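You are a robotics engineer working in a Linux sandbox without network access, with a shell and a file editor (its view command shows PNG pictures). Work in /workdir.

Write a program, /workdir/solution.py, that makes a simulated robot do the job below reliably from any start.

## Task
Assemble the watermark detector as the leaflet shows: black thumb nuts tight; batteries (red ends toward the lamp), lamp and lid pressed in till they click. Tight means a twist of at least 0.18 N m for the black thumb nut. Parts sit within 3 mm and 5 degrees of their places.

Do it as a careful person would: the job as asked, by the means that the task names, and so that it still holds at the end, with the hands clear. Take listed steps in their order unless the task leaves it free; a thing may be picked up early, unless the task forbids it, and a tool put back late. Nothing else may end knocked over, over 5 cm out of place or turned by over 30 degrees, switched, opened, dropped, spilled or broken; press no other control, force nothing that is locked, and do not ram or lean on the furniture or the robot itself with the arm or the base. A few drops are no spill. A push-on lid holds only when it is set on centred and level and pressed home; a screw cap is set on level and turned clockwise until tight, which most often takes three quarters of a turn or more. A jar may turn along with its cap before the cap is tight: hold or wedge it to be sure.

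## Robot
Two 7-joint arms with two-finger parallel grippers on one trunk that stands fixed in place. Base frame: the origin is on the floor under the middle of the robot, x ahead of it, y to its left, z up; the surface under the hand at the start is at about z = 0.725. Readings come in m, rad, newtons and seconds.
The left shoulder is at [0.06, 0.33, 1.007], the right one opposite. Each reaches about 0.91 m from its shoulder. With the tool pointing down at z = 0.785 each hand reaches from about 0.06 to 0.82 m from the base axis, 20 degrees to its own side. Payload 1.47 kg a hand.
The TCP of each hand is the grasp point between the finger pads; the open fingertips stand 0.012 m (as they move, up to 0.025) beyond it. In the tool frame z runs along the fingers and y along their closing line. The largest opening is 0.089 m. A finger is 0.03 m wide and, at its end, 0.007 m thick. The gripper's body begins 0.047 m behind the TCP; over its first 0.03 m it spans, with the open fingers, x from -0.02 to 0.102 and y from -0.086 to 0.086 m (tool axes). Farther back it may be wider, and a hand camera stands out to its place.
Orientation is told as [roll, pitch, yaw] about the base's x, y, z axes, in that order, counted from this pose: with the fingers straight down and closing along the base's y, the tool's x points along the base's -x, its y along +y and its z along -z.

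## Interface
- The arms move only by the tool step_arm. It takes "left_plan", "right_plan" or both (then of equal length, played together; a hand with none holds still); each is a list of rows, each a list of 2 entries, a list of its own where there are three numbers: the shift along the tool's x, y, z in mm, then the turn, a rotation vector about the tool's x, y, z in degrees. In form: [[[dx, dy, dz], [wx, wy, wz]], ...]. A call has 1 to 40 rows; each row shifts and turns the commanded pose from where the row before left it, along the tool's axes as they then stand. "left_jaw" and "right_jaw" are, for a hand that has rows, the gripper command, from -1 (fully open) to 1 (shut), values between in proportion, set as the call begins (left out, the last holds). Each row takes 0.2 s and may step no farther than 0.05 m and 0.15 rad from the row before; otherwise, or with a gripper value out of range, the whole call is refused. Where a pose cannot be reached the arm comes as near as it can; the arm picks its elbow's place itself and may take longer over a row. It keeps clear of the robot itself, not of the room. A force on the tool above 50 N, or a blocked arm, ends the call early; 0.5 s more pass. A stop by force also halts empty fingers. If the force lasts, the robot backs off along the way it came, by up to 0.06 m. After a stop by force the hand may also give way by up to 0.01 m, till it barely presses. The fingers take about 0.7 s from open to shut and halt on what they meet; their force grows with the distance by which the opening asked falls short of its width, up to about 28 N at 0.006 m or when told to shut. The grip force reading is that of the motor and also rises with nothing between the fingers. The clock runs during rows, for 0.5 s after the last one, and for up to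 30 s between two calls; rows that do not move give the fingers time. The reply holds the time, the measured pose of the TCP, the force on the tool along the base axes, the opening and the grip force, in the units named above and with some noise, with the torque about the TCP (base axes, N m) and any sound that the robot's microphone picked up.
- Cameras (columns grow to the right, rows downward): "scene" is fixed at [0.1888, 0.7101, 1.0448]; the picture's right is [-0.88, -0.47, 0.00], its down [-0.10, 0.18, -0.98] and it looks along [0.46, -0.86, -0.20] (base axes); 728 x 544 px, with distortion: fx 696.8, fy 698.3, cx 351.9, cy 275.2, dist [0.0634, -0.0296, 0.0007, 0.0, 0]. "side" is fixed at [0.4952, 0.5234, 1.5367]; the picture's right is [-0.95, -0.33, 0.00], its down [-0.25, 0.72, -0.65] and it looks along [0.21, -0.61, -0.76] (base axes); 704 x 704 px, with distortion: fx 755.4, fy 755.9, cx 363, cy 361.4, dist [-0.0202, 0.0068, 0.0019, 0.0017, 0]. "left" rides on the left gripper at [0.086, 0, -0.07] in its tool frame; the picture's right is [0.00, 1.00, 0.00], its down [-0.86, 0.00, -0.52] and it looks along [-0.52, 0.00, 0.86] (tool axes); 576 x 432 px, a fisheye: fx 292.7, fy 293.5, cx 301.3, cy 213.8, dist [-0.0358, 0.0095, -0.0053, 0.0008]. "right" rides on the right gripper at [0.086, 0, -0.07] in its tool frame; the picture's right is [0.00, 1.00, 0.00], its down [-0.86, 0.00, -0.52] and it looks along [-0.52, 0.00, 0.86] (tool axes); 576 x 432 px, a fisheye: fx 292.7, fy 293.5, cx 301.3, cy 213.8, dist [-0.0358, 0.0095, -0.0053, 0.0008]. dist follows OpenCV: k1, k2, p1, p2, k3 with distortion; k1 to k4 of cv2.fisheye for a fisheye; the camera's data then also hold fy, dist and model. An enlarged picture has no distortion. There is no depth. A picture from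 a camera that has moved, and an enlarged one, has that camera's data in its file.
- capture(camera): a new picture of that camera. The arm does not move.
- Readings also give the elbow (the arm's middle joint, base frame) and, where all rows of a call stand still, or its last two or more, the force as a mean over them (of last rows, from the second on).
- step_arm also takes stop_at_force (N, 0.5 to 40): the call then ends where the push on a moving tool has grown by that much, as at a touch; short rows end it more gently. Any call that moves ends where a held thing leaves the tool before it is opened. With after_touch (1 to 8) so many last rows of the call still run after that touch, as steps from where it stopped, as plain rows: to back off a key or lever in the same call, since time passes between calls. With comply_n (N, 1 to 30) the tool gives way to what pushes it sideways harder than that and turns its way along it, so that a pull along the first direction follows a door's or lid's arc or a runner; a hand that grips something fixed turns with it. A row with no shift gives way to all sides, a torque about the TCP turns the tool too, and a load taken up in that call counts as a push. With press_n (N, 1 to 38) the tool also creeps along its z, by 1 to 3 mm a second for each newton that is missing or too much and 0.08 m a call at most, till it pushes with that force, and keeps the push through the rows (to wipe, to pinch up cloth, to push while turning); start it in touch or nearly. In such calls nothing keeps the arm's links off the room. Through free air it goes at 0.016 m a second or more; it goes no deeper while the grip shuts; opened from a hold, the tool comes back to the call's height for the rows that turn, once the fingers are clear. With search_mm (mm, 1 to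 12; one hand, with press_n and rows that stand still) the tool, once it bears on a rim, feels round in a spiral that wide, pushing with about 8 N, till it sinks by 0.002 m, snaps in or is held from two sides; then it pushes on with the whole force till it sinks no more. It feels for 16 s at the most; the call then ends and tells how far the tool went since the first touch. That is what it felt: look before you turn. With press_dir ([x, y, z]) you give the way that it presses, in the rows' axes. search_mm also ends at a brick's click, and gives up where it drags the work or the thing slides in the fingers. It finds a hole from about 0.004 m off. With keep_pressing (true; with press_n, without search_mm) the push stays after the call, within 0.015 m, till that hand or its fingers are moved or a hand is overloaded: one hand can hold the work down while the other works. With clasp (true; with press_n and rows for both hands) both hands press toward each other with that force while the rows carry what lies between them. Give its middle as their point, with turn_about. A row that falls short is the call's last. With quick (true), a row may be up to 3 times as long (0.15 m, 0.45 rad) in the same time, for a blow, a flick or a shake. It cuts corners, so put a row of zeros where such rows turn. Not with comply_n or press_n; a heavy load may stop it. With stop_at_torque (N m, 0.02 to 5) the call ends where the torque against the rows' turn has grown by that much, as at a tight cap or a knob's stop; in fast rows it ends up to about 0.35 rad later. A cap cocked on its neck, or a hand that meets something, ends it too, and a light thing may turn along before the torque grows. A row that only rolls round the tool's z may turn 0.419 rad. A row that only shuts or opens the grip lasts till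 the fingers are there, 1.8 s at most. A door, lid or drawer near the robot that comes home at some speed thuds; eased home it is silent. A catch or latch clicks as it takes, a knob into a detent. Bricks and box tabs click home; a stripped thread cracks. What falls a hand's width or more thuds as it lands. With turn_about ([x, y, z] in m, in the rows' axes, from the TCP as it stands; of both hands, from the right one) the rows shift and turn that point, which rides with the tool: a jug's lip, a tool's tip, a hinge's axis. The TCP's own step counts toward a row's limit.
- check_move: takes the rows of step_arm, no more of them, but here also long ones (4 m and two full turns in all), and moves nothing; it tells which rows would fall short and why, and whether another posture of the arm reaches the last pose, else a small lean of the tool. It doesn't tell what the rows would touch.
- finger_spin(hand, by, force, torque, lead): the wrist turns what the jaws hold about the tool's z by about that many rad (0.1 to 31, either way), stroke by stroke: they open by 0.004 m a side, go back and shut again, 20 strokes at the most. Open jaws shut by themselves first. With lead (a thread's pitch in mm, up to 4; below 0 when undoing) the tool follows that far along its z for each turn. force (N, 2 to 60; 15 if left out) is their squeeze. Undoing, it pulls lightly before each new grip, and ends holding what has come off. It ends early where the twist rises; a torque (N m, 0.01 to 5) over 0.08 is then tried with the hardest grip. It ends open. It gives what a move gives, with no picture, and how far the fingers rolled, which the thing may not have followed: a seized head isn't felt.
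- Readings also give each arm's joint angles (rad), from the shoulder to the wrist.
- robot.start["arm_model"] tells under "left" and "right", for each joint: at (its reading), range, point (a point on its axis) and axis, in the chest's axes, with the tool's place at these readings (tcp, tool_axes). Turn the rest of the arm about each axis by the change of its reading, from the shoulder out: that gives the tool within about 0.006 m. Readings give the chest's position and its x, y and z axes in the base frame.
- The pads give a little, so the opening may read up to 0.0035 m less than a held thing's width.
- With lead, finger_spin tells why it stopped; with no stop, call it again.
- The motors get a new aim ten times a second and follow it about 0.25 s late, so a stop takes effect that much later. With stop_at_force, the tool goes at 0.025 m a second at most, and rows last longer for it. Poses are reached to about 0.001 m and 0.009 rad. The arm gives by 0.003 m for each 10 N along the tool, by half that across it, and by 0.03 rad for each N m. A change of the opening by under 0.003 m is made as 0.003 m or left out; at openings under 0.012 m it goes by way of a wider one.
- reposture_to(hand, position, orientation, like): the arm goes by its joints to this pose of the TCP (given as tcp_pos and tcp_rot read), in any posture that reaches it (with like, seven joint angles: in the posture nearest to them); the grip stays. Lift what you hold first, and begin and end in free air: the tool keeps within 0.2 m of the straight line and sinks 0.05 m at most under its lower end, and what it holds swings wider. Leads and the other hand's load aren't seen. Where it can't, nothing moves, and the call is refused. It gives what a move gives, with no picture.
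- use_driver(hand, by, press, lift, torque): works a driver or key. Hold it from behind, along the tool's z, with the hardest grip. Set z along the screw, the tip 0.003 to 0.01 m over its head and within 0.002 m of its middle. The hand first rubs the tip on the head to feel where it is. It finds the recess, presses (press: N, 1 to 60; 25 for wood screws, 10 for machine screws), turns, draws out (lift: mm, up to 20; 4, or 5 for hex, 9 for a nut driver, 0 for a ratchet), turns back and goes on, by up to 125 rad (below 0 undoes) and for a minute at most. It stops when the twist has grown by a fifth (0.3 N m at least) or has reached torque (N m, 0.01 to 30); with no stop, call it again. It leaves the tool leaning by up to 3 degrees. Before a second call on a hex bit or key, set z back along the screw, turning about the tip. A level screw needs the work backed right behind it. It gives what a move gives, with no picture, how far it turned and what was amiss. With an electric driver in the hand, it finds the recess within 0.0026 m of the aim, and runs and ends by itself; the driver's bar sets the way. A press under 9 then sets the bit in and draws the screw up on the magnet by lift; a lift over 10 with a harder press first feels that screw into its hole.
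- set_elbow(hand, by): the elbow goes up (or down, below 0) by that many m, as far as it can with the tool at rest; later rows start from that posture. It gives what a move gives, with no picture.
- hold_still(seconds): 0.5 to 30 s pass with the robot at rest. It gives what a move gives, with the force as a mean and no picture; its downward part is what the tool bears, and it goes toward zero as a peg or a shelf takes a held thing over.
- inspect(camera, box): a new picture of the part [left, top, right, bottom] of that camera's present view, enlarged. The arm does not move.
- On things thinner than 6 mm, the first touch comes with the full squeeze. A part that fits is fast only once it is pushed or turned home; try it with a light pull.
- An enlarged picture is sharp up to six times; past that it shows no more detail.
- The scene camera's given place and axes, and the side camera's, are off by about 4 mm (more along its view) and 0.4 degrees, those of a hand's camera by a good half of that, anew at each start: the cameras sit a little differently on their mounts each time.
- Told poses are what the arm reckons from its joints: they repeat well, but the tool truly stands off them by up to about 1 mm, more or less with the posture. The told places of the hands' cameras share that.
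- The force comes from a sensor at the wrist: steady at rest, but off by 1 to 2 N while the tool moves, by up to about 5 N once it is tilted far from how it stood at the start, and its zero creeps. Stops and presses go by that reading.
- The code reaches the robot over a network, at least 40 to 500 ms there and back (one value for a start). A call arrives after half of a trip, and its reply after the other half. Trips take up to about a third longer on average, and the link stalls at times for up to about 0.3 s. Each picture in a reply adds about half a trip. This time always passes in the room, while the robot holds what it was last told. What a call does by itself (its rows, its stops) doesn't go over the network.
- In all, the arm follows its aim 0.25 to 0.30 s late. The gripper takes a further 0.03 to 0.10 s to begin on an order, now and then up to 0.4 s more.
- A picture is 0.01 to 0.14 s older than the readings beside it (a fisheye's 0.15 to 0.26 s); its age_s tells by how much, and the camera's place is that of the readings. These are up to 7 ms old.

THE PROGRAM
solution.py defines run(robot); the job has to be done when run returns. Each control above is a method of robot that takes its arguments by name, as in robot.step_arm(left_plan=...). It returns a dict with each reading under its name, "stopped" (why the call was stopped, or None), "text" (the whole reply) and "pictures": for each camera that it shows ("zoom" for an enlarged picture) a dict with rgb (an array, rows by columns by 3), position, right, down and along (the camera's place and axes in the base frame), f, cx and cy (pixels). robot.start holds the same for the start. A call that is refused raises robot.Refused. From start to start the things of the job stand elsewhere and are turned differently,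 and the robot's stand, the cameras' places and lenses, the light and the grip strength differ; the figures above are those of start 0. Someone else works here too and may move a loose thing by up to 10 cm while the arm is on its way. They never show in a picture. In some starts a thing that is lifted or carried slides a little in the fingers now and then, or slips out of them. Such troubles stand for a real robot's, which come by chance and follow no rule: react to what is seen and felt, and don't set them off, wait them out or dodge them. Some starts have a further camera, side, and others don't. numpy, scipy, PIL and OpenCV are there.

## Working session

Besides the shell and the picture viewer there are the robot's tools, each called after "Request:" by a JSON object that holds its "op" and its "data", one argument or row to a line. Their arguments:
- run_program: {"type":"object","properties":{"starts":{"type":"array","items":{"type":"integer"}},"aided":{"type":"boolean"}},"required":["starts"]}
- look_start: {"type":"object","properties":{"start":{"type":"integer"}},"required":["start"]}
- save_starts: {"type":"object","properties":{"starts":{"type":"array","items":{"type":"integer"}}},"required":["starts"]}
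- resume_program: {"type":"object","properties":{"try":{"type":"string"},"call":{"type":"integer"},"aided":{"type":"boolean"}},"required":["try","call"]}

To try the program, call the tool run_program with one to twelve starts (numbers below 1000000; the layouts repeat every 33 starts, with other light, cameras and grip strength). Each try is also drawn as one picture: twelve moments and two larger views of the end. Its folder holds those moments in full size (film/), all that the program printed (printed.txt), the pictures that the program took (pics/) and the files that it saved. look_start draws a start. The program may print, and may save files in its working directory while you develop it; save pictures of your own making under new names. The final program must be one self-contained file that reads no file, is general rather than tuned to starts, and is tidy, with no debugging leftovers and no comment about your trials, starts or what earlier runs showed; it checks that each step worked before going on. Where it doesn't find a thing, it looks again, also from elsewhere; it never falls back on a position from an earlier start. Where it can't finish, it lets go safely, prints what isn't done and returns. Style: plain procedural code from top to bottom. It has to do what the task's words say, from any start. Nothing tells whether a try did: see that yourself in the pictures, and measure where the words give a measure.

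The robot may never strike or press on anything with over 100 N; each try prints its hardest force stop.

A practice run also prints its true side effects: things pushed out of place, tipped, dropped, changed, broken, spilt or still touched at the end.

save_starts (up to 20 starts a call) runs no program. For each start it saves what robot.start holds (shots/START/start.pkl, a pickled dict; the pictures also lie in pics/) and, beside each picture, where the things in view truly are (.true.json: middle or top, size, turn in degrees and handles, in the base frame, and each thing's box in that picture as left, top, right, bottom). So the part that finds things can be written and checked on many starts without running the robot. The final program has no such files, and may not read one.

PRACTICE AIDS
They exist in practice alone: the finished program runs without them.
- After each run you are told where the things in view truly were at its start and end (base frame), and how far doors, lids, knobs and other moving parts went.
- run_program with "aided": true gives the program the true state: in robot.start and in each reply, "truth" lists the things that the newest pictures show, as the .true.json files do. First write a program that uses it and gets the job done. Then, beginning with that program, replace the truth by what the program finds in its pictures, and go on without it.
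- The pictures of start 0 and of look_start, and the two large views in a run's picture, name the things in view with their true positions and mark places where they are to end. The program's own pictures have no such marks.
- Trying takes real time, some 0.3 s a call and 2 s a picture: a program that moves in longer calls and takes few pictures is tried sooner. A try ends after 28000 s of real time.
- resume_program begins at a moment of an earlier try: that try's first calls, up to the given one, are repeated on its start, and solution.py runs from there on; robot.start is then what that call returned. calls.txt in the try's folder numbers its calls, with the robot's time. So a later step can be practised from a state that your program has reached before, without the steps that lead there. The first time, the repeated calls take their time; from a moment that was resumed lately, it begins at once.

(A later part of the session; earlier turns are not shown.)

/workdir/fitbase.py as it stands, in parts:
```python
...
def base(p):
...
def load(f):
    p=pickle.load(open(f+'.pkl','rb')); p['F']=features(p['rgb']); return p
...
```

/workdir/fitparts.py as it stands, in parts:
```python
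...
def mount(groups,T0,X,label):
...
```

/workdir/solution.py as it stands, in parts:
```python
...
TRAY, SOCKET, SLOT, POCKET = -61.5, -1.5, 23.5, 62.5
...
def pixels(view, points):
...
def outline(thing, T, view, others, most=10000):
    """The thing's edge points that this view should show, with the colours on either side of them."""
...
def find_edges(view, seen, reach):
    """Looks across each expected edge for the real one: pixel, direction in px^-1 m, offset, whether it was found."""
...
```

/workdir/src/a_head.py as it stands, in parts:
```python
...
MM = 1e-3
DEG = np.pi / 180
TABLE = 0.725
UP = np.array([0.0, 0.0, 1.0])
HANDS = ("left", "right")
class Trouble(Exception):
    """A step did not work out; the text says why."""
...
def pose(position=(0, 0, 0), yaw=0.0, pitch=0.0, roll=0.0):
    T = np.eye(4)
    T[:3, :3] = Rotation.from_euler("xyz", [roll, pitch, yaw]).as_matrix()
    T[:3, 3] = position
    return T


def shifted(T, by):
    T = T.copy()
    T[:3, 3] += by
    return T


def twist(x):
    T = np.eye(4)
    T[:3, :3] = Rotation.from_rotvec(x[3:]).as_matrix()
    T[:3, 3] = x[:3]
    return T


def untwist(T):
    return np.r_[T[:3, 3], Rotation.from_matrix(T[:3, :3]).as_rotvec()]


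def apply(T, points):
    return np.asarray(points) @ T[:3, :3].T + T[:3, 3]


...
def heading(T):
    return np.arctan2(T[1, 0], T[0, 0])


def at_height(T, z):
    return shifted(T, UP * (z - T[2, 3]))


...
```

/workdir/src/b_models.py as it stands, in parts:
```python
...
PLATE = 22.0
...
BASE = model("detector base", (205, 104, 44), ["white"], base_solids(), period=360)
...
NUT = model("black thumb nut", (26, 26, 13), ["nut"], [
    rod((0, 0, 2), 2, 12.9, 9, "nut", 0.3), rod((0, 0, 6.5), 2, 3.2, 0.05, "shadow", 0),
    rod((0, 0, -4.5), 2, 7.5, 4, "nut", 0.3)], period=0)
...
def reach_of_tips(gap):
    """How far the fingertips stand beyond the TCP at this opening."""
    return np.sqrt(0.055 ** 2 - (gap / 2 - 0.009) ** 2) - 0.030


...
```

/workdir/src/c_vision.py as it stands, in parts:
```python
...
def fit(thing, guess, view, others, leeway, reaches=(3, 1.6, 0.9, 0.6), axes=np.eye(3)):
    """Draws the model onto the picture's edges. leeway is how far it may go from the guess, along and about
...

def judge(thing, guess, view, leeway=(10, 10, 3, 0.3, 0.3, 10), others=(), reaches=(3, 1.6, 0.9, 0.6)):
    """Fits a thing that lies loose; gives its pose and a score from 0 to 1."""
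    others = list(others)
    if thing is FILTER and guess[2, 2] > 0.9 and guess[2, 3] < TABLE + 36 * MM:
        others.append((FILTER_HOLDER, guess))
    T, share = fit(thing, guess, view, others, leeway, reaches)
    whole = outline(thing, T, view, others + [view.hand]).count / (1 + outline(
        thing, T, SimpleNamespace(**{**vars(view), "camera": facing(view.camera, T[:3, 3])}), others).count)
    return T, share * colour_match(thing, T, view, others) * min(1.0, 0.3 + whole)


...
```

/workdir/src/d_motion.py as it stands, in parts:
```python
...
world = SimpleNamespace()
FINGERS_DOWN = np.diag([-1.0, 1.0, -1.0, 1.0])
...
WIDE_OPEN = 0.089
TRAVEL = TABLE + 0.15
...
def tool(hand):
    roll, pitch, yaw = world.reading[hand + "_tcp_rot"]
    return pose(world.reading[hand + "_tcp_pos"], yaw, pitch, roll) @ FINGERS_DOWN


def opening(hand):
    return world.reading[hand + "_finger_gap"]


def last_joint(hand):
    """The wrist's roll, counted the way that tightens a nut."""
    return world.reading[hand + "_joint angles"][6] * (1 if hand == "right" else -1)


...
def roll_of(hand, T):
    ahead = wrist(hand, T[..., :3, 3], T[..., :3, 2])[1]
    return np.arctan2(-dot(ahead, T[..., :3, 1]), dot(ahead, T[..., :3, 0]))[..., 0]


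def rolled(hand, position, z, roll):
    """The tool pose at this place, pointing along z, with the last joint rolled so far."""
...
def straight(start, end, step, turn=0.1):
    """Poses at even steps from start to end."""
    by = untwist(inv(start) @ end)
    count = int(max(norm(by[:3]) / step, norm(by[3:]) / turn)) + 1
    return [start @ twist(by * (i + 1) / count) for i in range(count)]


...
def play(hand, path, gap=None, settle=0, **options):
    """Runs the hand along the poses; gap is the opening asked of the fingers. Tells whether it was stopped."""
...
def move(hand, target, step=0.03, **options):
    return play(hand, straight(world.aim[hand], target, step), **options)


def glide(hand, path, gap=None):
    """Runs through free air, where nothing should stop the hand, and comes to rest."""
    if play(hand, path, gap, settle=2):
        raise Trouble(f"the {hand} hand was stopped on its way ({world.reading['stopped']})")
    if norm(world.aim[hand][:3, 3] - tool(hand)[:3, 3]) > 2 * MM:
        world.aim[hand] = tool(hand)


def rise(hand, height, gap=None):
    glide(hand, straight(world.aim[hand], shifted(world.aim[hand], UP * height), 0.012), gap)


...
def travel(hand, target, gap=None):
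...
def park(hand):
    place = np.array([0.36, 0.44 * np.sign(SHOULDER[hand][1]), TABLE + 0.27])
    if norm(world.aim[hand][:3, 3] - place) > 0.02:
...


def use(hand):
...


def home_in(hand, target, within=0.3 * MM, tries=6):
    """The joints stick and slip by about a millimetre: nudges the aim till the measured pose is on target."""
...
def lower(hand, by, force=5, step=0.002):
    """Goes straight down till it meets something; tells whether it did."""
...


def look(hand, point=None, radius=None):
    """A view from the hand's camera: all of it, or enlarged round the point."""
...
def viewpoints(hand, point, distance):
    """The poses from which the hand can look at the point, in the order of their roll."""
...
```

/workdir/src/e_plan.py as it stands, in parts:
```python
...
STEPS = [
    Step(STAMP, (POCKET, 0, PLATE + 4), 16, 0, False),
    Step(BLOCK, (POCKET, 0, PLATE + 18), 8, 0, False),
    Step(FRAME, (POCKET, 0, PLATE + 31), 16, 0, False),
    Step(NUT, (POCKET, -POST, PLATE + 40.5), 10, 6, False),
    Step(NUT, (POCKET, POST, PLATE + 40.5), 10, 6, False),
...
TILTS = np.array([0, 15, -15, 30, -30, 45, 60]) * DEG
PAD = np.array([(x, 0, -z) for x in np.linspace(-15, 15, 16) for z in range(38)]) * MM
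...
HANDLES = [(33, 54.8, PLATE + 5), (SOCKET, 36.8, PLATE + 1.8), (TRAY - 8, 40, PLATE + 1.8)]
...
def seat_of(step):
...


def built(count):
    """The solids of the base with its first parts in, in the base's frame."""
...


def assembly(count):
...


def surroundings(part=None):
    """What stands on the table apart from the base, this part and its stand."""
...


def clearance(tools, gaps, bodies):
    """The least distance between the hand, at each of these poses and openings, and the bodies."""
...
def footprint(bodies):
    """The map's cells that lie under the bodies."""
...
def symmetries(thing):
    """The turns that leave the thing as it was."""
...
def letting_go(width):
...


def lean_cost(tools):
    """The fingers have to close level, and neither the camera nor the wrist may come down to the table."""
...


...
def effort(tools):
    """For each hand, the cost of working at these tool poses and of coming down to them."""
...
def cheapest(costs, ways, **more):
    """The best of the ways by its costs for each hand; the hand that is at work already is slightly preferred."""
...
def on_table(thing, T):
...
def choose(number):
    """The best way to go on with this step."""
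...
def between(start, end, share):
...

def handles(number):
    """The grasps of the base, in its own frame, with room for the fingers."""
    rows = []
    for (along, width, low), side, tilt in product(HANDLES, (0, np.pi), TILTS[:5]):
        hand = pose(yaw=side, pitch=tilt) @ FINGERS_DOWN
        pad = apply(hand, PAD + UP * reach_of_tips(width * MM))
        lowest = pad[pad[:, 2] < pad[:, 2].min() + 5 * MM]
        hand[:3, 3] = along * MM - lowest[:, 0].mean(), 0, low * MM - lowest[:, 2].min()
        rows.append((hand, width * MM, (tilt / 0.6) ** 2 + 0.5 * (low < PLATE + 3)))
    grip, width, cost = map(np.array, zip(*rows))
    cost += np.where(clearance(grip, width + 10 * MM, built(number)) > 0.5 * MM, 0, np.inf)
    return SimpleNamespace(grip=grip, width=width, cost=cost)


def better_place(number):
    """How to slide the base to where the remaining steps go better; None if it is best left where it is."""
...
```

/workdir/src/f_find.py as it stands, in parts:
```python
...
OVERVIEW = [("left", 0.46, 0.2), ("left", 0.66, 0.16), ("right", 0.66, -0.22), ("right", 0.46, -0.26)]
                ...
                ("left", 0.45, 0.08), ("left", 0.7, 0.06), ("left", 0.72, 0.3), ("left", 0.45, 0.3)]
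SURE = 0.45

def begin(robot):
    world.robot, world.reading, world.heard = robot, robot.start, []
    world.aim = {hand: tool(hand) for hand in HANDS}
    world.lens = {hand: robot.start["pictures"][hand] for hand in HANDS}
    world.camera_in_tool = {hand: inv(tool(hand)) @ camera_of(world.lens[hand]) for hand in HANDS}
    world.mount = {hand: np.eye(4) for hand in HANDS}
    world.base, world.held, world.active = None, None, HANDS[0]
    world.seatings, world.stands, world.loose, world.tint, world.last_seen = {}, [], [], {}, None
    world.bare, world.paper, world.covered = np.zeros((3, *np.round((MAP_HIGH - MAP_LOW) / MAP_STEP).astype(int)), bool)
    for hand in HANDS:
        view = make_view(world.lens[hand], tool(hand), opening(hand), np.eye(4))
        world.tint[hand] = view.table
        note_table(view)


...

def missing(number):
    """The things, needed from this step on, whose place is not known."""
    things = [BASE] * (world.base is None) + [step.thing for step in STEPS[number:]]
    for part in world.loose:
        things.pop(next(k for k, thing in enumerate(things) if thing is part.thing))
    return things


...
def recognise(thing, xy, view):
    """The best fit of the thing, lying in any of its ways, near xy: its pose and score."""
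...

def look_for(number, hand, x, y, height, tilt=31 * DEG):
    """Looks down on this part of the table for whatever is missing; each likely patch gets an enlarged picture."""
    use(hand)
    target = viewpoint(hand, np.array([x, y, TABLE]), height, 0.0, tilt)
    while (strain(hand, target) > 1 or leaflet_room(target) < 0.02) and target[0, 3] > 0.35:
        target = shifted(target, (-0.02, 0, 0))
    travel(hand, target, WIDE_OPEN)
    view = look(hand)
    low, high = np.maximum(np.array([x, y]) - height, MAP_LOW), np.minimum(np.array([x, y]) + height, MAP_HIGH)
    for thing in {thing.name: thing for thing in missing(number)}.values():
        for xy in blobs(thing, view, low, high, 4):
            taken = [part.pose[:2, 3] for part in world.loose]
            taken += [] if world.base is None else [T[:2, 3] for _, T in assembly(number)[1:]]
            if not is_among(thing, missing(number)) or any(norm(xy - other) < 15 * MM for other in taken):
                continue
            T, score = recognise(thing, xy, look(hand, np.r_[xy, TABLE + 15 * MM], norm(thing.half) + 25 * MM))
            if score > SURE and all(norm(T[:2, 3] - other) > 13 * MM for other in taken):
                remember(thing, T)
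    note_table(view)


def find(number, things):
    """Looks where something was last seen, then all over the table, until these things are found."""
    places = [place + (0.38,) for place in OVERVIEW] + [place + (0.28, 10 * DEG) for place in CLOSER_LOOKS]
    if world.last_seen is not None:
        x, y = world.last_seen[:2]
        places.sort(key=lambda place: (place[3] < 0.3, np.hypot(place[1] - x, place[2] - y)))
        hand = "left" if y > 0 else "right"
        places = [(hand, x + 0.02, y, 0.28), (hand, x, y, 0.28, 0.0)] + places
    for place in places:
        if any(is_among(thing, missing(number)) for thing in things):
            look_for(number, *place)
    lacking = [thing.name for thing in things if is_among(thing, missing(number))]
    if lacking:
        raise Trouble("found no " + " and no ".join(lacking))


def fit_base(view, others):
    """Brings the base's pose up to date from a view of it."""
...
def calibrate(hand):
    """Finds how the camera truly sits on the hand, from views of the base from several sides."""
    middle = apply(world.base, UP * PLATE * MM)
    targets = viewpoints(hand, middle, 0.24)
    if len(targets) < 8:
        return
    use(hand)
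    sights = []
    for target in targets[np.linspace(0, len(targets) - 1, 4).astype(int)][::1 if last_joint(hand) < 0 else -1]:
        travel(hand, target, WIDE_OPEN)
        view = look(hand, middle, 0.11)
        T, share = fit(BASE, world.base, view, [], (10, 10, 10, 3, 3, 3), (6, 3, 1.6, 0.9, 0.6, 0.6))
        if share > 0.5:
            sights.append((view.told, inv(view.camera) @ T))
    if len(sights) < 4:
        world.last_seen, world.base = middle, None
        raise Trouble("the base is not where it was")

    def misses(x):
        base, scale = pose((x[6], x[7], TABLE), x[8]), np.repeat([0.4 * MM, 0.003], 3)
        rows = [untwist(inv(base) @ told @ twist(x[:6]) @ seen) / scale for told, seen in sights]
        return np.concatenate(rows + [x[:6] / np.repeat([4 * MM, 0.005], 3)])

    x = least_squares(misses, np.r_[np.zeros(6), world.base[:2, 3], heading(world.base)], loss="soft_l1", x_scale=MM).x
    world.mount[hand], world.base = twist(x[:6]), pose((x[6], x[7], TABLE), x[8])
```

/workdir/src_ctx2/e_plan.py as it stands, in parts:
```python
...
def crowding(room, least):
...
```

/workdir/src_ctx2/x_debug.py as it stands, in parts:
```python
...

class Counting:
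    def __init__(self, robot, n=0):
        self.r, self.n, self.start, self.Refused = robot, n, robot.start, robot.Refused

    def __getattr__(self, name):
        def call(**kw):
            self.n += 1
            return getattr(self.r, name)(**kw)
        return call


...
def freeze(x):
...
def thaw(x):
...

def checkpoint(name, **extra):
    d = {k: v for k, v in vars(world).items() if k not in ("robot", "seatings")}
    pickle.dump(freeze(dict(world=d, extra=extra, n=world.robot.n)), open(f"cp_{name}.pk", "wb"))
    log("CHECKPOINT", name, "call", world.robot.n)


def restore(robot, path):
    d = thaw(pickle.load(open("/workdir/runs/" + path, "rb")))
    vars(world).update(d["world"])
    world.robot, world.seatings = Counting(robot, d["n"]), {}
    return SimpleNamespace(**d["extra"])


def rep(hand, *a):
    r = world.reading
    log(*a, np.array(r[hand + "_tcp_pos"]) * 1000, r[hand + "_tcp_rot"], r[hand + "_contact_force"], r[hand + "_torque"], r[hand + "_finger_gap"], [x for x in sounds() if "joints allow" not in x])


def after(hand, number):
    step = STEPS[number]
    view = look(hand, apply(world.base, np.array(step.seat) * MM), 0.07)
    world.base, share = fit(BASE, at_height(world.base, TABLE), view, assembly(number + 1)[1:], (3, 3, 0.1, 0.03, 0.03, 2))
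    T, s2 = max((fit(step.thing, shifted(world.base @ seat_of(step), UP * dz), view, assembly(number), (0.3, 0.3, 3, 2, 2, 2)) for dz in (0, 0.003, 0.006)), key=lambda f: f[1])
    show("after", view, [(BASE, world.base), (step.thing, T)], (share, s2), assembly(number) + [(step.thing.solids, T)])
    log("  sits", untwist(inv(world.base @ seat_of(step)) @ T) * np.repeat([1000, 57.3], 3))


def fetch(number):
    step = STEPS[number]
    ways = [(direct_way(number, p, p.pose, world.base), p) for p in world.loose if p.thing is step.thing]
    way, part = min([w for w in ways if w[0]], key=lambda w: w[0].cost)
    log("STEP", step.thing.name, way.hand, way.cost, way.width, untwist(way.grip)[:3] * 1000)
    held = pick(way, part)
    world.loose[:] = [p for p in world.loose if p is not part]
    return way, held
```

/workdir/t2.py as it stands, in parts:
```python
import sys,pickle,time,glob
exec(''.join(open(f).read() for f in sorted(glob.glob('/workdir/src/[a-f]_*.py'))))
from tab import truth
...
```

```bash
cd /workdir && python3 - <<'EOF'
import re
def sub(path, old, new, count=1):
    s=open(path).read()
    assert old in s, (path, old)
    open(path,'w').write(s.replace(old,new,count))
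sub('src/e_plan.py','''def handles(number):
    """The grasps of the base, in its own frame, with room for the fingers."""
    rows = []
    for (along, width, low), side, tilt in product(HANDLES, (0, np.pi), TILTS[:5]):
        hand = pose(yaw=side, pitch=tilt) @ FINGERS_DOWN
        pad = apply(hand, PAD + UP * reach_of_tips(width * MM))
        lowest = pad[pad[:, 2] < pad[:, 2].min() + 5 * MM]
        hand[:3, 3] = along * MM - lowest[:, 0].mean(), 0, low * MM - lowest[:, 2].min()
        rows.append((hand, width * MM, (tilt / 0.6) ** 2 + 0.5 * (low < PLATE + 3)))
    grip, width, cost = map(np.array, zip(*rows))
''','''def tips_at(point, yaw, tilt, gap, depth):
    """The tool pose at which the fingertips, up to this depth, are centred on the point and reach down to it."""
    hand = pose(yaw=yaw, pitch=tilt) @ FINGERS_DOWN
    pad = apply(hand, PAD + UP * reach_of_tips(gap))
    lowest = pad[pad[:, 2] < pad[:, 2].min() + depth]
    return shifted(hand, point - np.r_[lowest[:, :2].mean(0), lowest[:, 2].min()])


def handles(number):
    """The grasps of the base, in its own frame, with room for the fingers."""
    grip, width, cost = map(np.array, zip(*[
        (tips_at(np.array([along, 0, low]) * MM, side, tilt, width * MM, 5 * MM), width * MM,
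         (tilt / 0.6) ** 2 + 0.5 * (low < PLATE + 3))
        for (along, width, low), side, tilt in product(HANDLES, (0, np.pi), TILTS[:5])]))
''')
sub('src/f_find.py','''    world.base, world.held, world.active = None, None, HANDS[0]
''','''    world.base, world.held, world.active, world.placed, world.calibrated = None, None, HANDS[0], 0, []
''')
sub('src/f_find.py','''def missing(number):
    """The things, needed from this step on, whose place is not known."""
    things = [BASE] * (world.base is None) + [step.thing for step in STEPS[number:]]''','''def missing():
    """The things still needed whose place is not known."""
    things = [BASE] * (world.base is None) + [step.thing for step in STEPS[world.placed:]]''')
s=open('src/f_find.py').read()
s=s.replace('missing(number)','missing()').replace('def look_for(number, hand','def look_for(hand').replace('look_for(number, *place)','look_for(*place)').replace('def find(number, things)','def find(things)').replace('assembly(number)[1:]','assembly(world.placed)[1:]')
s=s.replace('''    travel(hand, target, WIDE_OPEN)
    view = look(hand)''','''    travel(hand, target, None if world.held and world.held.hand == hand else WIDE_OPEN)
    view = look(hand)''')
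s=s.replace('''    if len(targets) < 8:
        return
''','''    if len(targets) < 8 or hand in world.calibrated:
        return
''')
s=s.replace('''fit(BASE, world.base, view, [], (10, 10, 10, 3, 3, 3), (6, 3, 1.6, 0.9, 0.6, 0.6))''','''fit(BASE, world.base, view, assembly(world.placed)[1:], (10, 10, 10, 3, 3, 3),
                       (6, 3, 1.6, 0.9, 0.6, 0.6))''')
s=s.replace('''pose((x[6], x[7], TABLE), x[8])


''','''pose((x[6], x[7], TABLE), x[8])
    world.calibrated.append(hand)


''')
open('src/f_find.py','w').write(s)
EOF
tail -22 src/f_find.py
cat > src/g_job.py <<'EOF'
# ---------------------------------------------------------------- handling

NUDGES = [(0, 0)] * 2 + [(r * np.cos(a), r * np.sin(a)) for r in (0.8, 1.6) for a in np.array([0, 3, 1, 4, 2, 5]) * 1.05]
ROLL, PITCH, NUT_GAP, OVER_NUT = 2.5, 1 * MM, 36 * MM, 21.8 * MM
TIGHT = 0.36  # N m at the wrist: the twist asked for, the thread's own friction, and a margin


def forget(part):
    world.last_seen = part.pose[:3, 3]
    world.loose = [other for other in world.loose if other is not part]


def sight(hand, part):
    """Brings the part's pose up to date from close by."""
    thing, before, others = part.thing, part.pose, assembly(world.placed)
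    view = look(hand, before[:3, 3], norm(thing.half) + 15 * MM)
    T, score = judge(thing, before, view, (10, 10, 0.2, 0.3, 0.3, 10), others)
    anew, better = recognise(thing, before[:2, 3], view)
    if better > score + 0.05:
        T, score = judge(thing, anew, view, (3, 3, 0.2, 0.3, 0.3, 3), others)
    if score < FAINT:
        forget(part)
        raise Trouble(f"the {thing.name} is not where it was")
    part.pose = T = min((T @ turn for turn in symmetries(thing)), key=lambda other: norm(other - before))
    moved = untwist(inv(before) @ T)
    if norm(moved[:3]) > 12 * MM or norm(moved[3:]) > 16 * DEG:
        raise Trouble(f"the {thing.name} lies otherwise than it seemed")


def close_on(hand, target, width, spare, name):
    """Comes down on the thing, feeling its way, and grips it."""
    glide(hand, straight(world.aim[hand], shifted(target, UP * 0.03), 0.02), width + spare)
    if move(hand, shifted(target, UP * MM), 0.005, stop_at_force=6, settle=1):
        raise Trouble(f"the fingers met something on the way down to the {name}")
    home_in(hand, target, 0.7 * MM, 3)
    play(hand, [], 0.0, settle=1)
    if abs(opening(hand) - width) > 2.5 * MM:
        raise Trouble(f"the fingers did not close on the {name}")


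def let_go(hand, gap):
    play(hand, [], gap, settle=2)
    world.held = None
    rise(hand, 0.04)


def pick(way):
    hand, part = way.hand, way.part
    use(hand)
    travel(hand, shifted(part.pose @ way.grip, UP * 0.05), min(way.width + 30 * MM, WIDE_OPEN))
    sight(hand, part)
    close_on(hand, part.pose @ way.grip, way.width, 12 * MM, part.thing.name)
    off = untwist(inv(tool(hand)) @ part.pose @ way.grip)
    way.held, world.held = twist(off * [1, 0, 1, 0, 1, 0]) @ inv(way.grip), way
    glide(hand, straight(world.aim[hand], shifted(world.aim[hand], UP * 0.02), 0.005))


def set_down(way, goal):
    hand = way.hand
    use(hand)
    travel(hand, shifted(goal @ inv(way.held), UP * 0.025))
    if not lower(hand, 0.035, 4, 0.003):
        raise Trouble(f"the {way.part.thing.name} did not come to rest on the table")
    way.part.pose = shifted(goal, ((tool(hand) @ way.held)[:3, 3] - goal[:3, 3]) * [1, 1, 0])
    let_go(hand, way.width + 12 * MM)


def put_aside(way):
    """Sets the held part down on a free spot of the table, lying as it lay before."""
    part = way.part
    resting = on_table(part.thing, shifted(part.pose, -part.pose[:3, 3]))
    goals = np.array([pose(np.r_[spot, 0], yaw) @ resting
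                      for spot in free_spots(part) for yaw in np.arange(0, 360, 30) * DEG])
    tools = goals @ inv(way.held)
    room = clearance(tools, way.width + 12 * MM, surroundings(part) + assembly(world.placed))
    costs = effort(tools)[HANDS.index(way.hand)] + crowding(room, 2 * MM) + np.arange(len(goals)) * 0.002
    set_down(way, goals[costs.argmin()])


def slide_base(way):
    """Draws the base over the table to its new place."""
    hand, others = way.hand, assembly(world.placed)[1:]
    use(hand)
    travel(hand, shifted(world.base @ way.grip, UP * 0.07), WIDE_OPEN)
    fit_base(look(hand, apply(world.base, UP * PLATE * MM), 0.11), others)
    start = world.base
    close_on(hand, start @ way.grip, way.width, 10 * MM, BASE.name)
    stopped = play(hand, [between(start, way.goal, share) @ way.grip for share in np.arange(1, 37) / 36], settle=2)
    T = tool(hand) @ inv(way.grip)
    world.base = pose((T[0, 3], T[1, 3], TABLE), heading(T))
    world.covered |= maximum_filter(footprint(assembly(0)), 11)
    let_go(hand, way.width + 10 * MM)
    rise(hand, 0.03, WIDE_OPEN)
    fit_base(look(hand, apply(world.base, UP * PLATE * MM), 0.11), assembly(world.placed)[1:])
    if stopped:
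        raise Trouble("the base did not slide freely")


def fetch(number):
    """Gets the part for this step into a hand that can seat it."""
    thing = STEPS[number].thing
    for _ in range(4):
        find([BASE])
        if not any(part.thing is thing for part in world.loose):
            find([thing])
        way = choose(number)
        if way is None:
            way = better_place(number)
            if way is None:
                break
            slide_base(way)
            continue
        calibrate(way.hand)
        pick(way)
        if way.goal is None:
            return way
        set_down(way, way.goal)
    raise Trouble(f"no hand can take the {thing.name} to its place")


def measure(number, way):
    """Sees the held part and the base in one picture; the part may have slid in the fingers."""
    hand, thing = way.hand, way.part.thing
    T, axes = tool(hand) @ way.held, tool(hand)[:3, :3]
    seat = (world.base @ way.seat)[:3, 3]
    view = look(hand, (T[:3, 3] + seat) / 2, 0.065)
    fit_base(view, assembly(number)[1:] + [(thing.solids, T)])
    T, score = judge(thing, T, view, (2, 1, 0.3, 0.5, 1, 0.5), assembly(number), axes=axes)
    slid, better = max((judge(thing, shifted(T, axes @ [dx, 0, dz] * MM), view, (4, 1, 4, 0.5, 6, 0.5),
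                              assembly(number), axes=axes) for dx, dz in ((0, 0), (0, 4), (0, 8), (-4, 2), (4, 2))),
                       key=lambda f: f[1])
    if better > score + 0.06:
        T, score = slid, better
    if score < 0.2:
        raise Trouble(f"the {thing.name} is not seen in the fingers")
    way.held = inv(tool(hand)) @ T


def insert(number, way):
    """Lowers the held part into its seat, and tries a little to the side where it catches on the rim."""
    hand, step = way.hand, STEPS[number]

    def above(height, nudge=(0, 0)):
        return shifted(world.base @ way.seat @ inv(way.held), np.r_[nudge, height] * MM)

    travel(hand, above(step.rim + 30))
    measure(number, way)
    glide(hand, straight(world.aim[hand], above(step.rim + 10), 0.01))
    measure(number, way)
    for nudge in NUDGES:
        move(hand, above(step.rim + 3), 0.004, settle=2, stop_at_force=10)
        if opening(hand) < way.width - 3 * MM:
            break
        measure(number, way)
        home_in(hand, above(step.rim + 2.5, nudge))
        lower(hand, (step.rim - step.rest + 5) * MM)
        if tool(hand)[2, 3] < above(step.rest + 2)[2, 3]:
            let_go(hand, letting_go(way.width))
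            world.loose = [part for part in world.loose if part is not way.part]
            world.placed += 1
            return
        glide(hand, straight(world.aim[hand], at_height(world.aim[hand], above(step.rim + 3)[2, 3]), 0.004))
    raise Trouble(f"the {step.thing.name} does not go into its seat")


def seat_height(number):
    """Looks at the part that was put in, and gives how far above its seat it is; else it counts as loose again."""
    step = STEPS[number]
    point = (world.base @ seat_of(step))[:3, 3]
    hand = max(HANDS, key=lambda h: len(viewpoints(h, point, 0.19)) + 12 * (h == world.active))
    use(hand)
    targets = viewpoints(hand, point, 0.19)
    nearest = np.abs(roll_of(hand, targets) - last_joint(hand)).argmin()
    askew = []
    for turn in (0, 8, 16):
        travel(hand, targets[(nearest + turn) % len(targets)], WIDE_OPEN)
        view = look(hand, point, 0.075)
        fit_base(view, assembly(world.placed)[1:])
        seat = world.base @ seat_of(step)
        others = [body for k, body in enumerate(assembly(world.placed)) if k != number + 1]
        T, score = max((judge(step.thing, shifted(seat, UP * dz * MM), view, (0.3, 0.3, 3, 2, 2, 1), others)
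                        for dz in np.arange(0, step.rest + 3.1, 3)), key=lambda f: f[1])
        height = T[2, 3] - seat[2, 3]
        if score > SURE and height < (step.rest + 2.5) * MM and T[2, 2] > np.cos((5 + step.rest) * DEG):
            return height
        askew += [judge(step.thing, shifted(seat, UP * dz * MM), view, (4, 4, 4, 10, 10, 6), others)
                  for dz in np.linspace(0, step.rim, 4)]
    T, score = max(askew, key=lambda f: f[1])
    world.placed, world.last_seen = number, point
    if score > FAINT:
        world.loose.append(SimpleNamespace(thing=step.thing, pose=T))
    raise Trouble(f"the {step.thing.name} does not sit in its place")


def clicked():
    return any("snap" in line or "click" in line for line in world.heard)


def press(number):
    """Presses the part home with the closed fingertips until it clicks."""
    step = STEPS[number]
    top = np.array(step.seat) * MM + UP * step.thing.half[2]
    grips = np.array([tips_at(top, yaw * DEG, tilt, 0.0, 0.5 * MM) for yaw in range(0, 360, 90) for tilt in TILTS[:5]])
    tools = world.base @ grips
    costs = effort(tools) + 3 * lean_cost(tools) + crowding(clearance(grips, 0.0, built(number)), 1.5 * MM)
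    way = cheapest(costs + 0.05 * norm(tools - tool(world.active), axis=(1, 2)), SimpleNamespace(target=tools))
    if way is None:
        raise Trouble(f"no hand can press on the {step.thing.name}")
    calibrate(way.hand)
    use(way.hand)
    travel(way.hand, shifted(way.target, UP * 0.02), 0.0)
    for force in (20, 30):
        if not clicked():
            home_in(way.hand, shifted(way.target, UP * (step.rest + 3) * MM), 0.7 * MM, 3)
            lower(way.hand, (step.rest + 6 + 0.5 * force) * MM, force, 0.001)
            glide(way.hand, straight(world.aim[way.hand], shifted(way.target, UP * 0.012), 0.005))
    if seat_height(number) > 1.5 * MM or not clicked():
        raise Trouble(f"the {step.thing.name} has not clicked home")


def turn(hand, by, **options):
    """Rolls the tool about its axis; going forward it sinks with the thread."""
    count = int(abs(by) / 0.41) + 1
    whole = np.array([0, 0, max(by, 0) / (2 * np.pi) * PITCH, 0, 0, by])
    return play(hand, [world.aim[hand] @ twist(whole * (i + 1) / count) for i in range(count)], **options)


def screw(number, height, turns, stepwise):
    """Turns the nut on its post, stroke by stroke, bearing down on it so that the base stays put. Stepwise, it
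    feels the twist after each little turn and ends when the nut is tight. Gives the angle and the last twist."""
    point = (world.base @ seat_of(STEPS[number]))[:3, 3] + UP * (height + OVER_NUT)
    targets = np.array([rolled(hand, point, -UP, -ROLL) for hand in HANDS])
    hand = cheapest(np.diag(effort(targets))[:, None], SimpleNamespace())
    if hand is None:
        raise Trouble("no hand can turn the nut")
    hand = hand.hand
    calibrate(hand)
    use(hand)
    target = targets[HANDS.index(hand)]
    travel(hand, shifted(target, UP * 0.03), NUT_GAP)
    close_on(hand, target, 2 * NUT.half[0], 10 * MM, NUT.name)
    turned, felt, bearing = 0.0, 0.0, UP * (3 if stepwise else 1) * MM
    while True:
        move(hand, shifted(world.aim[hand], -bearing))
        while felt < TIGHT and min(turns * 2 * np.pi - turned, ROLL - last_joint(hand)) > 0.1:
            by = min(turns * 2 * np.pi - turned, ROLL - last_joint(hand))
            by = min(by, np.clip((TIGHT - felt) / 0.6, 0.08, 0.41)) if stepwise else by
            turned += by
            if turn(hand, by, settle=3, stop_at_torque=0.6 if stepwise else 0.3):
                turns = 0
            felt = world.reading[hand + "_torque"][2]
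        move(hand, at_height(world.aim[hand], point[2] - turned / (2 * np.pi) * PITCH))
        if felt >= TIGHT or turns * 2 * np.pi - turned <= 0.1:
            let_go(hand, NUT_GAP)
            return turned, felt
        play(hand, [], NUT_GAP, settle=1)
        turn(hand, -ROLL - last_joint(hand))
        play(hand, [], 0.0, settle=1)
        felt = 0.0


def run_down(number):
    """Runs the nut down its post till it is nearly on the frame."""
    for _ in range(3):
        height = seat_height(number)
        if height < 2.5 * MM:
            return
        screw(number, height, min(height / PITCH - 1, 5), False)
    raise Trouble("the nut does not run down its post")


def tighten(numbers):
    """Tightens the nuts by turns, so that the frame stays level, until neither gives any more."""
    for round_ in range(6):
        number = numbers[round_ % 2]
        turned, felt = screw(number, max(seat_height(number), 0), 4, True)
        if felt < TIGHT:
            raise Trouble("the nut does not get tight")
        if round_ >= 2 and turned < 0.9:
            return
    raise Trouble("the nuts keep giving way")


def carry_out(number):
    step = STEPS[number]
    if world.placed <= number:
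        way = fetch(number)
        world.heard = []
        insert(number, way)
    find([BASE])
    if step.thing is NUT:
        run_down(number)
        if STEPS[number - 1].thing is NUT:
            tighten((number, number - 1))
    else:
        seat_height(number)
    if step.clicks:
        press(number)


def recover():
    """Frees the hand after trouble: a part that it still holds is set down, one that it has lost is looked for."""
    way, hand = world.held, world.held.hand if world.held else world.active
    world.aim = {side: tool(side) for side in HANDS}
    if way and opening(hand) < 2 * MM:
        way.part.pose, world.held = tool(hand), None
        forget(way.part)
    if world.held is None:
        play(hand, [], opening(hand) + 8 * MM, settle=2)
    rise(hand, max(TRAVEL - tool(hand)[2, 3], 0))
    if world.held:
        find([BASE])
        put_aside(way)


def persist(work, *arguments):
    """Tries the work again after each trouble, up to a limit."""
    for attempt in range(10):
        try:
            if attempt:
                recover()
            return work(*arguments)
        except Trouble as trouble:
            print("Trying again:", trouble)
    raise Trouble("too many troubles")


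def prepare():
    """Finds the base and the parts, and draws the base to where the hands can work on it."""
    for place in OVERVIEW:
        look_for(*place, 0.38)
    find([BASE])
    try:
        find(missing())
    except Trouble as trouble:
        print("So far", trouble)
    for _ in range(2):
        way = better_place(0)
        if way:
            calibrate(way.hand)
            slide_base(way)


def clear_hands():
    for hand in HANDS:
        park(hand)


def run(robot):
    begin(robot)
    done = 0
    try:
        persist(prepare)
        for done in range(len(STEPS)):
            persist(carry_out, done)
        print("The detector is assembled.")
    except Trouble:
        print("Not done:", ", ".join(step.thing.name for step in STEPS[done:]))
        persist(recover)
    persist(clear_hands)
EOF
python3 - <<'EOF'
def sub(path, old, new, count=1):
    s=open(path).read()
    assert old in s, (path, old)
    open(path,'w').write(s.replace(old,new,count))
import os; os.chdir('/workdir')
sub('src/f_find.py','SURE = 0.45','SURE, FAINT = 0.45, 0.3')
sub('src/c_vision.py','''others=(), reaches=(3, 1.6, 0.9, 0.6)):
    """Fits a thing that lies loose; gives its pose and a score from 0 to 1."""''','''others=(), axes=np.eye(3)):
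    """Fits the thing; gives its pose and a score from 0 to 1 for its edges and colours."""''')
sub('src/c_vision.py','T, share = fit(thing, guess, view, others, leeway, reaches)','T, share = fit(thing, guess, view, others, leeway, axes=axes)')
EOF
```

```text
    sights = []
    for target in targets[np.linspace(0, len(targets) - 1, 4).astype(int)][::1 if last_joint(hand) < 0 else -1]:
        travel(hand, target, WIDE_OPEN)
        view = look(hand, middle, 0.11)
        T, share = fit(BASE, world.base, view, assembly(world.placed)[1:], (10, 10, 10, 3, 3, 3),
                       (6, 3, 1.6, 0.9, 0.6, 0.6))
        if share > 0.5:
            sights.append((view.told, inv(view.camera) @ T))
    if len(sights) < 4:
        world.last_seen, world.base = middle, None
        raise Trouble("the base is not where it was")

    def misses(x):
        base, scale = pose((x[6], x[7], TABLE), x[8]), np.repeat([0.4 * MM, 0.003], 3)
        rows = [untwist(inv(base) @ told @ twist(x[:6]) @ seen) / scale for told, seen in sights]
        return np.concatenate(rows + [x[:6] / np.repeat([4 * MM, 0.005], 3)])

    x = least_squares(misses, np.r_[np.zeros(6), world.base[:2, 3], heading(world.base)], loss="soft_l1", x_scale=MM).x
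    world.mount[hand], world.base = twist(x[:6]), pose((x[6], x[7], TABLE), x[8])
    world.calibrated.append(hand)
```

```bash
cd /workdir && python3 - <<'EOF'
def sub(path, old, new, count=1):
    s=open(path).read()
    assert old in s, (path, old)
    open(path,'w').write(s.replace(old,new,count))
sub('src/g_job.py','''    travel(hand, shifted(target, UP * 0.03), NUT_GAP)
    close_on(hand, target, 2 * NUT.half[0], 10 * MM, NUT.name)
''','''    travel(hand, shifted(target, UP * 0.04), 0.06)
    before = world.base
    fit_base(look(hand, apply(before, np.array([POCKET - 20, 0, PLATE]) * MM), 0.085), assembly(world.placed)[1:])
    target = shifted(target, (apply(world.base @ inv(before), point) - point) * [1, 1, 0])
    close_on(hand, target, 2 * NUT.half[0], 10 * MM, NUT.name)
''')
sub('src/g_job.py','''        number = numbers[round_ % 2]
        turned, felt = screw(number, max(seat_height(number), 0), 4, True)
''','''        turned, felt = screw(numbers[round_ % 2], MM * (round_ < 2), 4, True)
''')
sub('src/g_job.py','''    if step.thing is NUT:
        run_down(number)
        if STEPS[number - 1].thing is NUT:
            tighten((number, number - 1))
    else:
        seat_height(number)
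''','''    if step.thing is NUT:
        run_down(number)
        if STEPS[number - 1].thing is NUT:
            tighten((number, number - 1))
    else:
        seat_height(number)
''')
s=open('src/x_debug.py').read()
keep=s[s.index('class Counting'):s.index('def checkpoint')]
open('src/x_debug.py','w').write('''

import pickle, time, traceback, builtins
np.set_printoptions(precision=2, suppress=True, linewidth=250)
SHOWN, LOGF, RESUME, STOP_AT, TROUBLES, LAST = [0], open("log.txt", "w"), None, None, [], {}


def log(*a):
    builtins.print(f"[{world.reading['clock']:.0f} #{world.robot.n}]", *[np.round(x, 4) if isinstance(x, float) else x for x in a], file=LOGF, flush=True)


def print(*a):
    log("PRINT", *a)
    builtins.print(f"[{world.reading['clock']:.0f} p{world.placed}]", *a)


def six(T):
    return untwist(T) * np.repeat([1000, 57.3], 3)


def show(name, view, items, score, others=()):
    im = (255 * (view.rgb[..., ::-1] / 255) ** 0.7).astype(np.uint8).copy()
    for th, T in items:
        seen = outline(th, T, view, [o for o in others if o[0] is not th.solids or norm(o[1] - T) > 1e-6] + [view.hand])
        if seen.count < 3:
            continue
        _, _, off, found, px = find_edges(view, seen, 0.6 * MM)
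        for a, o, f in zip(pixels(view, seen.place), off, found):
            cv2.circle(im, (int(a[0] * 16), int(a[1] * 16)), 16, (0, 255, 0) if f and abs(o) < max(.35 * MM, .8 * px) else (0, 0, 255), -1, cv2.LINE_AA, 4)
    SHOWN[0] += 1
    name = f"v{SHOWN[0]:03d}_{name}"
    cv2.putText(im, name, (4, 14), 0, 0.5, (0, 255, 255))
    cv2.imwrite(name + ".jpg", im)
    lens = dict(view.lens); lens["rgb"] = cv2.imencode(".png", lens["rgb"])[1]
    pickle.dump(dict(pic=lens, tool=view.tool, gap=2 * (view.hand[0][2].centre[1] * -1 - 0.0035), mount=inv(view.told) @ view.camera, tint=view.table,
                     items=[(th.name, T) for th, T in items], base=world.base, placed=world.placed), open(name + ".pkl", "wb"))
    return name


'''+keep+'''
def checkpoint(name, **extra):
    d = {k: v for k, v in vars(world).items() if k not in ("robot", "seatings")}
    pickle.dump(freeze(dict(world=d, extra=extra, n=world.robot.n)), open(f"cp_{name}.pk", "wb"))
    log("CHECKPOINT", name, "call", world.robot.n)


def restore(robot, path):
    d = thaw(pickle.load(open("/workdir/runs/" + path, "rb")))
    vars(world).update(d["world"])
    world.robot, world.seatings = Counting(robot, d["n"]), {}
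    return SimpleNamespace(**d["extra"])


def state(hand):
    r = world.reading
    return f"tcp {np.array(r[hand + '_tcp_pos']) * 1000} F {r[hand + '_contact_force']} T {r[hand + '_torque']} gap {r[hand + '_finger_gap']} j7 {last_joint(hand):.2f}"


def hook(name, before=None, after=None):
    f = globals()[name]

    def wrapped(*a, **k):
        if before:
            before(*a, **k)
        try:
            r = f(*a, **k)
        except Trouble:
            if after and name in ("sight", "measure", "seat_height", "fit_base", "calibrate"):
                after("FAILED", *a, **k)
            raise
        if after:
            after(r, *a, **k)
        return r
    globals()[name] = wrapped


def a_look(view, *a):
    LAST["view"], LAST["fits"], LAST["base"] = view, [], None
    if len(a) == 1:
        log("  wide", show("wide", view, [], 0))


def a_judge(r, thing, *a, **k):
    LAST["fits"].append((thing, r[0], r[1]))


def best_fit(name, others=()):
    if not LAST["fits"]:
        return show(name, LAST["view"], [], 0)
    thing, T, score = max(LAST["fits"], key=lambda f: f[2])
    items = [(thing, T)] + ([(BASE, world.base)] if LAST["base"] is not None and world.base is not None else [])
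    return f"{show(name, LAST['view'], items, score, list(others) + [(thing.solids, T)])} {thing.name} {np.array([f[2] for f in LAST['fits']])} at {T[:3, 3] * 1000} {heading(T) / DEG:.0f} base {LAST['base']}"


def a_fit(r, thing, *a, **k):
    if thing is BASE:
        LAST["base"] = round(float(r[1]), 2)


def near_assembly():
    return [] if world.base is None else assembly(world.placed)


def a_play(r, hand, path, gap=None, settle=0, **o):
    notes = [l for l in world.reading["text"].split("\\n") if l and not l.startswith(("left_", "right_", "clock", "chest"))]
    if notes or "stop_at_torque" in o:
        log("    play", hand, len(path), o, state(hand), [n[:110] for n in notes])


def b_step(number):
    log("STEP", number, STEPS[number].thing.name)
    if number not in LAST:
        LAST[number] = 1
        checkpoint(str(number))
    if number == STOP_AT:
        raise SystemExit


def a_way(w, *a):
    log("  way", w and (w.hand, round(w.cost, 2), "w", round(w.width * 1000), "grip", six(w.grip), "part", getattr(w, "part", None) and w.part.pose[:3, 3] * 1000, "goal", w.goal if w.goal is None else (w.goal[:2, 3] * 1000, round(heading(w.goal) / DEG))))


def a_measure(r, number, way):
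    log("  measure", r or "", best_fit("measure", near_assembly()), "held", six(way.held @ way.grip), "base", world.base is not None and np.r_[world.base[:3, 3] * 1000, heading(world.base) / DEG])


def a_lower(r, hand, *a):
    w = world.held
    log("  lowered", r, a, state(hand), "" if not w or w.goal is not None or world.base is None else six(inv(world.base @ pose(w.seat[:3, 3])) @ tool(hand) @ w.held @ inv(w.seat) @ pose(w.seat[:3, 3])))


hook("look", after=a_look)
hook("judge", after=a_judge)
hook("fit", after=a_fit)
hook("play", after=a_play)
hook("recognise", before=lambda *a: LAST.update(n=len(LAST["fits"])), after=lambda r, *a: LAST["n"] or log("  recognise", best_fit("rec")))
hook("remember", after=lambda r, thing, T: log("  FOUND", thing.name, T[:3, 3] * 1000, round(heading(T) / DEG)))
hook("sight", after=lambda r, *a: log("  sight", r or "", best_fit("sight", near_assembly())))
hook("carry_out", before=b_step)
hook("choose", after=a_way)
hook("better_place", after=a_way)
hook("measure", after=a_measure)
hook("lower", after=a_lower)
hook("close_on", after=lambda r, hand, *a: log("  closed", state(hand)))
hook("seat_height", after=lambda r, n: log("  seat_height", r if isinstance(r, str) else r * 1000, best_fit("seat", near_assembly()[:n + 1])))
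hook("screw", after=lambda r, *a: log("  screwed", a, r))
hook("calibrate", after=lambda r, hand: log("  calibrated", r or "", hand, world.calibrated, six(world.mount[hand])))
hook("slide_base", after=lambda r, way: log("  slid", np.r_[world.base[:3, 3] * 1000, heading(world.base) / DEG], LAST["base"], show("slid", LAST["view"], [(BASE, world.base)], 0)))
hook("fit_base", after=lambda r, view, *a: r and log("  base lost", LAST["base"], show("lost", view, [], 0)))
real_run, real_begin = run, begin


def run(robot):
    global begin, prepare
    t0 = time.time()
    if RESUME:
        begin = lambda r: restore(robot, RESUME)
        first, real_carry = int(RESUME.split("_")[-1][:-3]), carry_out
        prepare = lambda: None
        globals()["carry_out"] = lambda n: n >= first and real_carry(n)
    try:
        real_run(Counting(robot))
    except SystemExit:
        pass
    except Exception:
        print(traceback.format_exc()[-900:])
    log("real seconds", time.time() - t0)
''')
EOF
cat > build.sh <<'EOF'
#!/bin/bash
# ./build.sh final => clean file ; ./build.sh ['python line'] => debug build
cd /workdir
if [ "$1" = final ]; then cat src/[a-h]_*.py > solution.py; else cat src/[a-h]_*.py src/x_debug.py > solution.py; echo "$1" >> solution.py; fi
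python3 -m py_compile solution.py
EOF
./build.sh; python3 -m pyflakes solution.py 2>&1 | head
```

```text
python3.13: No module named pyflakes
```

Request:
{"op": "run_program", "data": {
  "starts": [24,0]
}}

```text
start 24: the program ran to its end; ended at 1123 s after 879 calls; force stops 0; side effects: none; picture: runs/021_start24/film.png
truly, at the start (base frame, m): detector base middle [0.459, 0.079, 0.758], turned 20.0 degrees; stamp plate middle [0.46, -0.136, 0.729], turned -55.0 degrees; clear acrylic block middle [0.357, -0.169, 0.735], turned -96.0 degrees; blue clamp frame middle [0.599, -0.07, 0.74], turned -63.0 degrees; green filter slide middle [0.614, 0.291, 0.756], turned -115.0 degrees; black thumb nut middle [0.576, -0.146, 0.731], turned 3.0 degrees; black thumb nut middle [0.463, -0.038, 0.731], turned 83.0 degrees; orange lamp plug middle [0.628, 0.127, 0.741], turned -95.0 degrees; battery middle [0.446, 0.324, 0.736], turned -79.0 degrees; battery middle [0.497, 0.334, 0.736], turned -79.0 degrees; grey battery lid middle [0.366, 0.239, 0.734], turned 11.0 degrees; filter holder middle [0.614, 0.291, 0.735], turned -25.0 degrees; battery rest middle [0.47, 0.329, 0.729], turned -79.0 degrees; frame rest middle [0.599, -0.07, 0.731], turned -63.0 degrees; purple index tab middle [0.495, -0.355, 0.738], turned -81.0 degrees; orange index tab middle [0.42, -0.355, 0.738], turned -99.0 degrees
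truly, at the end (base frame, m): detector base middle [0.459, 0.079, 0.758], turned 20.0 degrees; stamp plate middle [0.518, 0.1, 0.751], turned -160.0 degrees; clear acrylic block middle [0.519, 0.1, 0.765], turned -160.0 degrees; blue clamp frame middle [0.599, -0.07, 0.74], turned -63.0 degrees; green filter slide middle [0.614, 0.291, 0.756], turned -115.0 degrees; black thumb nut middle [0.576, -0.146, 0.731], turned 3.0 degrees; black thumb nut middle [0.463, -0.038, 0.731], turned 83.0 degrees; orange lamp plug middle [0.628, 0.127, 0.741], turned -95.0 degrees; battery middle [0.446, 0.324, 0.736], turned -79.0 degrees; battery middle [0.497, 0.334, 0.736], turned -79.0 degrees; grey battery lid middle [0.366, 0.239, 0.734], turned 11.0 degrees; green index tab middle [0.42, -0.42, 0.738], turned -88.0 degrees; comb rail middle [0.49, -0.493, 0.759], turned 0.0 degrees; orange index tab middle [0.42, -0.355, 0.738], turned -99.0 degrees; comb rail middle [0.49, -0.537, 0.759], turned 0.0 degrees; red index tab middle [0.495, -0.42, 0.738], turned -83.0 degrees
[83 p0] Trying again: the right hand was stopped on its way (stopped in row 6 (right hand): the held thing left the tool; the commanded pose is now the measured one)
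[219 p1] Trying again: the clear acrylic block does not sit in its place
[255 p1] Trying again: the clear acrylic block is not where it was
[358 p1] Trying again: found no clear acrylic block
[466 p1] Trying again: found no clear acrylic block
[574 p1] Trying again: found no clear acrylic block
[682 p1] Trying again: found no clear acrylic block
[790 p1] Trying again: found no clear acrylic block
[899 p1] Trying again: found no clear acrylic block
[1006 p1] Trying again: found no clear acrylic block
[1114 p1] Trying again: found no clear acrylic block
[1114 p1] Not done: clear acrylic block, blue clamp frame, black thumb nut, black thumb nut, green filter slide, orange lamp plug, battery, battery, grey battery lid

start 0: the program ran to its end; ended at 912 s after 858 calls; force stops 0; side effects: none; picture: runs/021_start0/film.png
truly, at the start (base frame, m): detector base middle [0.709, -0.027, 0.758], turned 61.0 degrees; stamp plate middle [0.616, -0.217, 0.729], turned -77.0 degrees; clear acrylic block middle [0.681, -0.345, 0.735], turned -122.0 degrees; blue clamp frame middle [0.719, -0.244, 0.74], turned -86.0 degrees; green filter slide middle [0.753, 0.147, 0.756], turned -100.0 degrees; black thumb nut middle [0.537, -0.147, 0.731], turned -176.0 degrees; black thumb nut middle [0.508, 0.021, 0.731], turned -127.0 degrees; orange lamp plug middle [0.591, 0.143, 0.741], turned -43.0 degrees; battery middle [0.72, 0.258, 0.736], turned -118.0 degrees; battery middle [0.767, 0.234, 0.736], turned -118.0 degrees; grey battery lid middle [0.511, 0.117, 0.734], turned 26.0 degrees; battery rest middle [0.743, 0.247, 0.729], turned -118.0 degrees; filter holder middle [0.753, 0.147, 0.735], turned -10.0 degrees; frame rest middle [0.719,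 -0.244, 0.731], turned -86.0 degrees
truly, at the end (base frame, m): detector base middle [0.631, -0.009, 0.758], turned 106.0 degrees; stamp plate middle [0.614, 0.051, 0.751], turned -74.0 degrees; clear acrylic block middle [0.614, 0.051, 0.765], turned -74.0 degrees; blue clamp frame middle [0.719, -0.244, 0.74], turned -86.0 degrees; green filter slide middle [0.753, 0.147, 0.756], turned -100.0 degrees; black thumb nut middle [0.537, -0.147, 0.731], turned -176.0 degrees; black thumb nut middle [0.508, 0.021, 0.731], turned -127.0 degrees; orange lamp plug middle [0.591, 0.143, 0.741], turned -43.0 degrees; battery middle [0.72, 0.258, 0.736], turned -118.0 degrees; battery middle [0.767, 0.234, 0.736], turned -118.0 degrees; grey battery lid middle [0.511, 0.117, 0.734], turned 26.0 degrees; orange index tab middle [0.57, -0.455, 0.738], turned -99.0 degrees; green index tab middle [0.57, -0.52, 0.738], turned -88.0 degrees; purple index tab middle [0.645, -0.455, 0.738], turned -81.0 degrees; red index tab middle [0.645, -0.52, 0.738], turned -83.0 degrees; comb rail middle [0.64, -0.593, 0.759], turned 0.0 degrees
[172 p1] Trying again: the clear acrylic block does not sit in its place
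[203 p1] Trying again: the clear acrylic block is not where it was
[292 p1] Trying again: found no clear acrylic block
[380 p1] Trying again: found no clear acrylic block
[467 p1] Trying again: found no clear acrylic block
[555 p1] Trying again: found no clear acrylic block
[642 p1] Trying again: found no clear acrylic block
[731 p1] Trying again: found no clear acrylic block
[818 p1] Trying again: found no clear acrylic block
[906 p1] Trying again: found no clear acrylic block
[906 p1] Not done: clear acrylic block, blue clamp frame, black thumb nut, black thumb nut, green filter slide, orange lamp plug, battery, battery, grey battery lid
```

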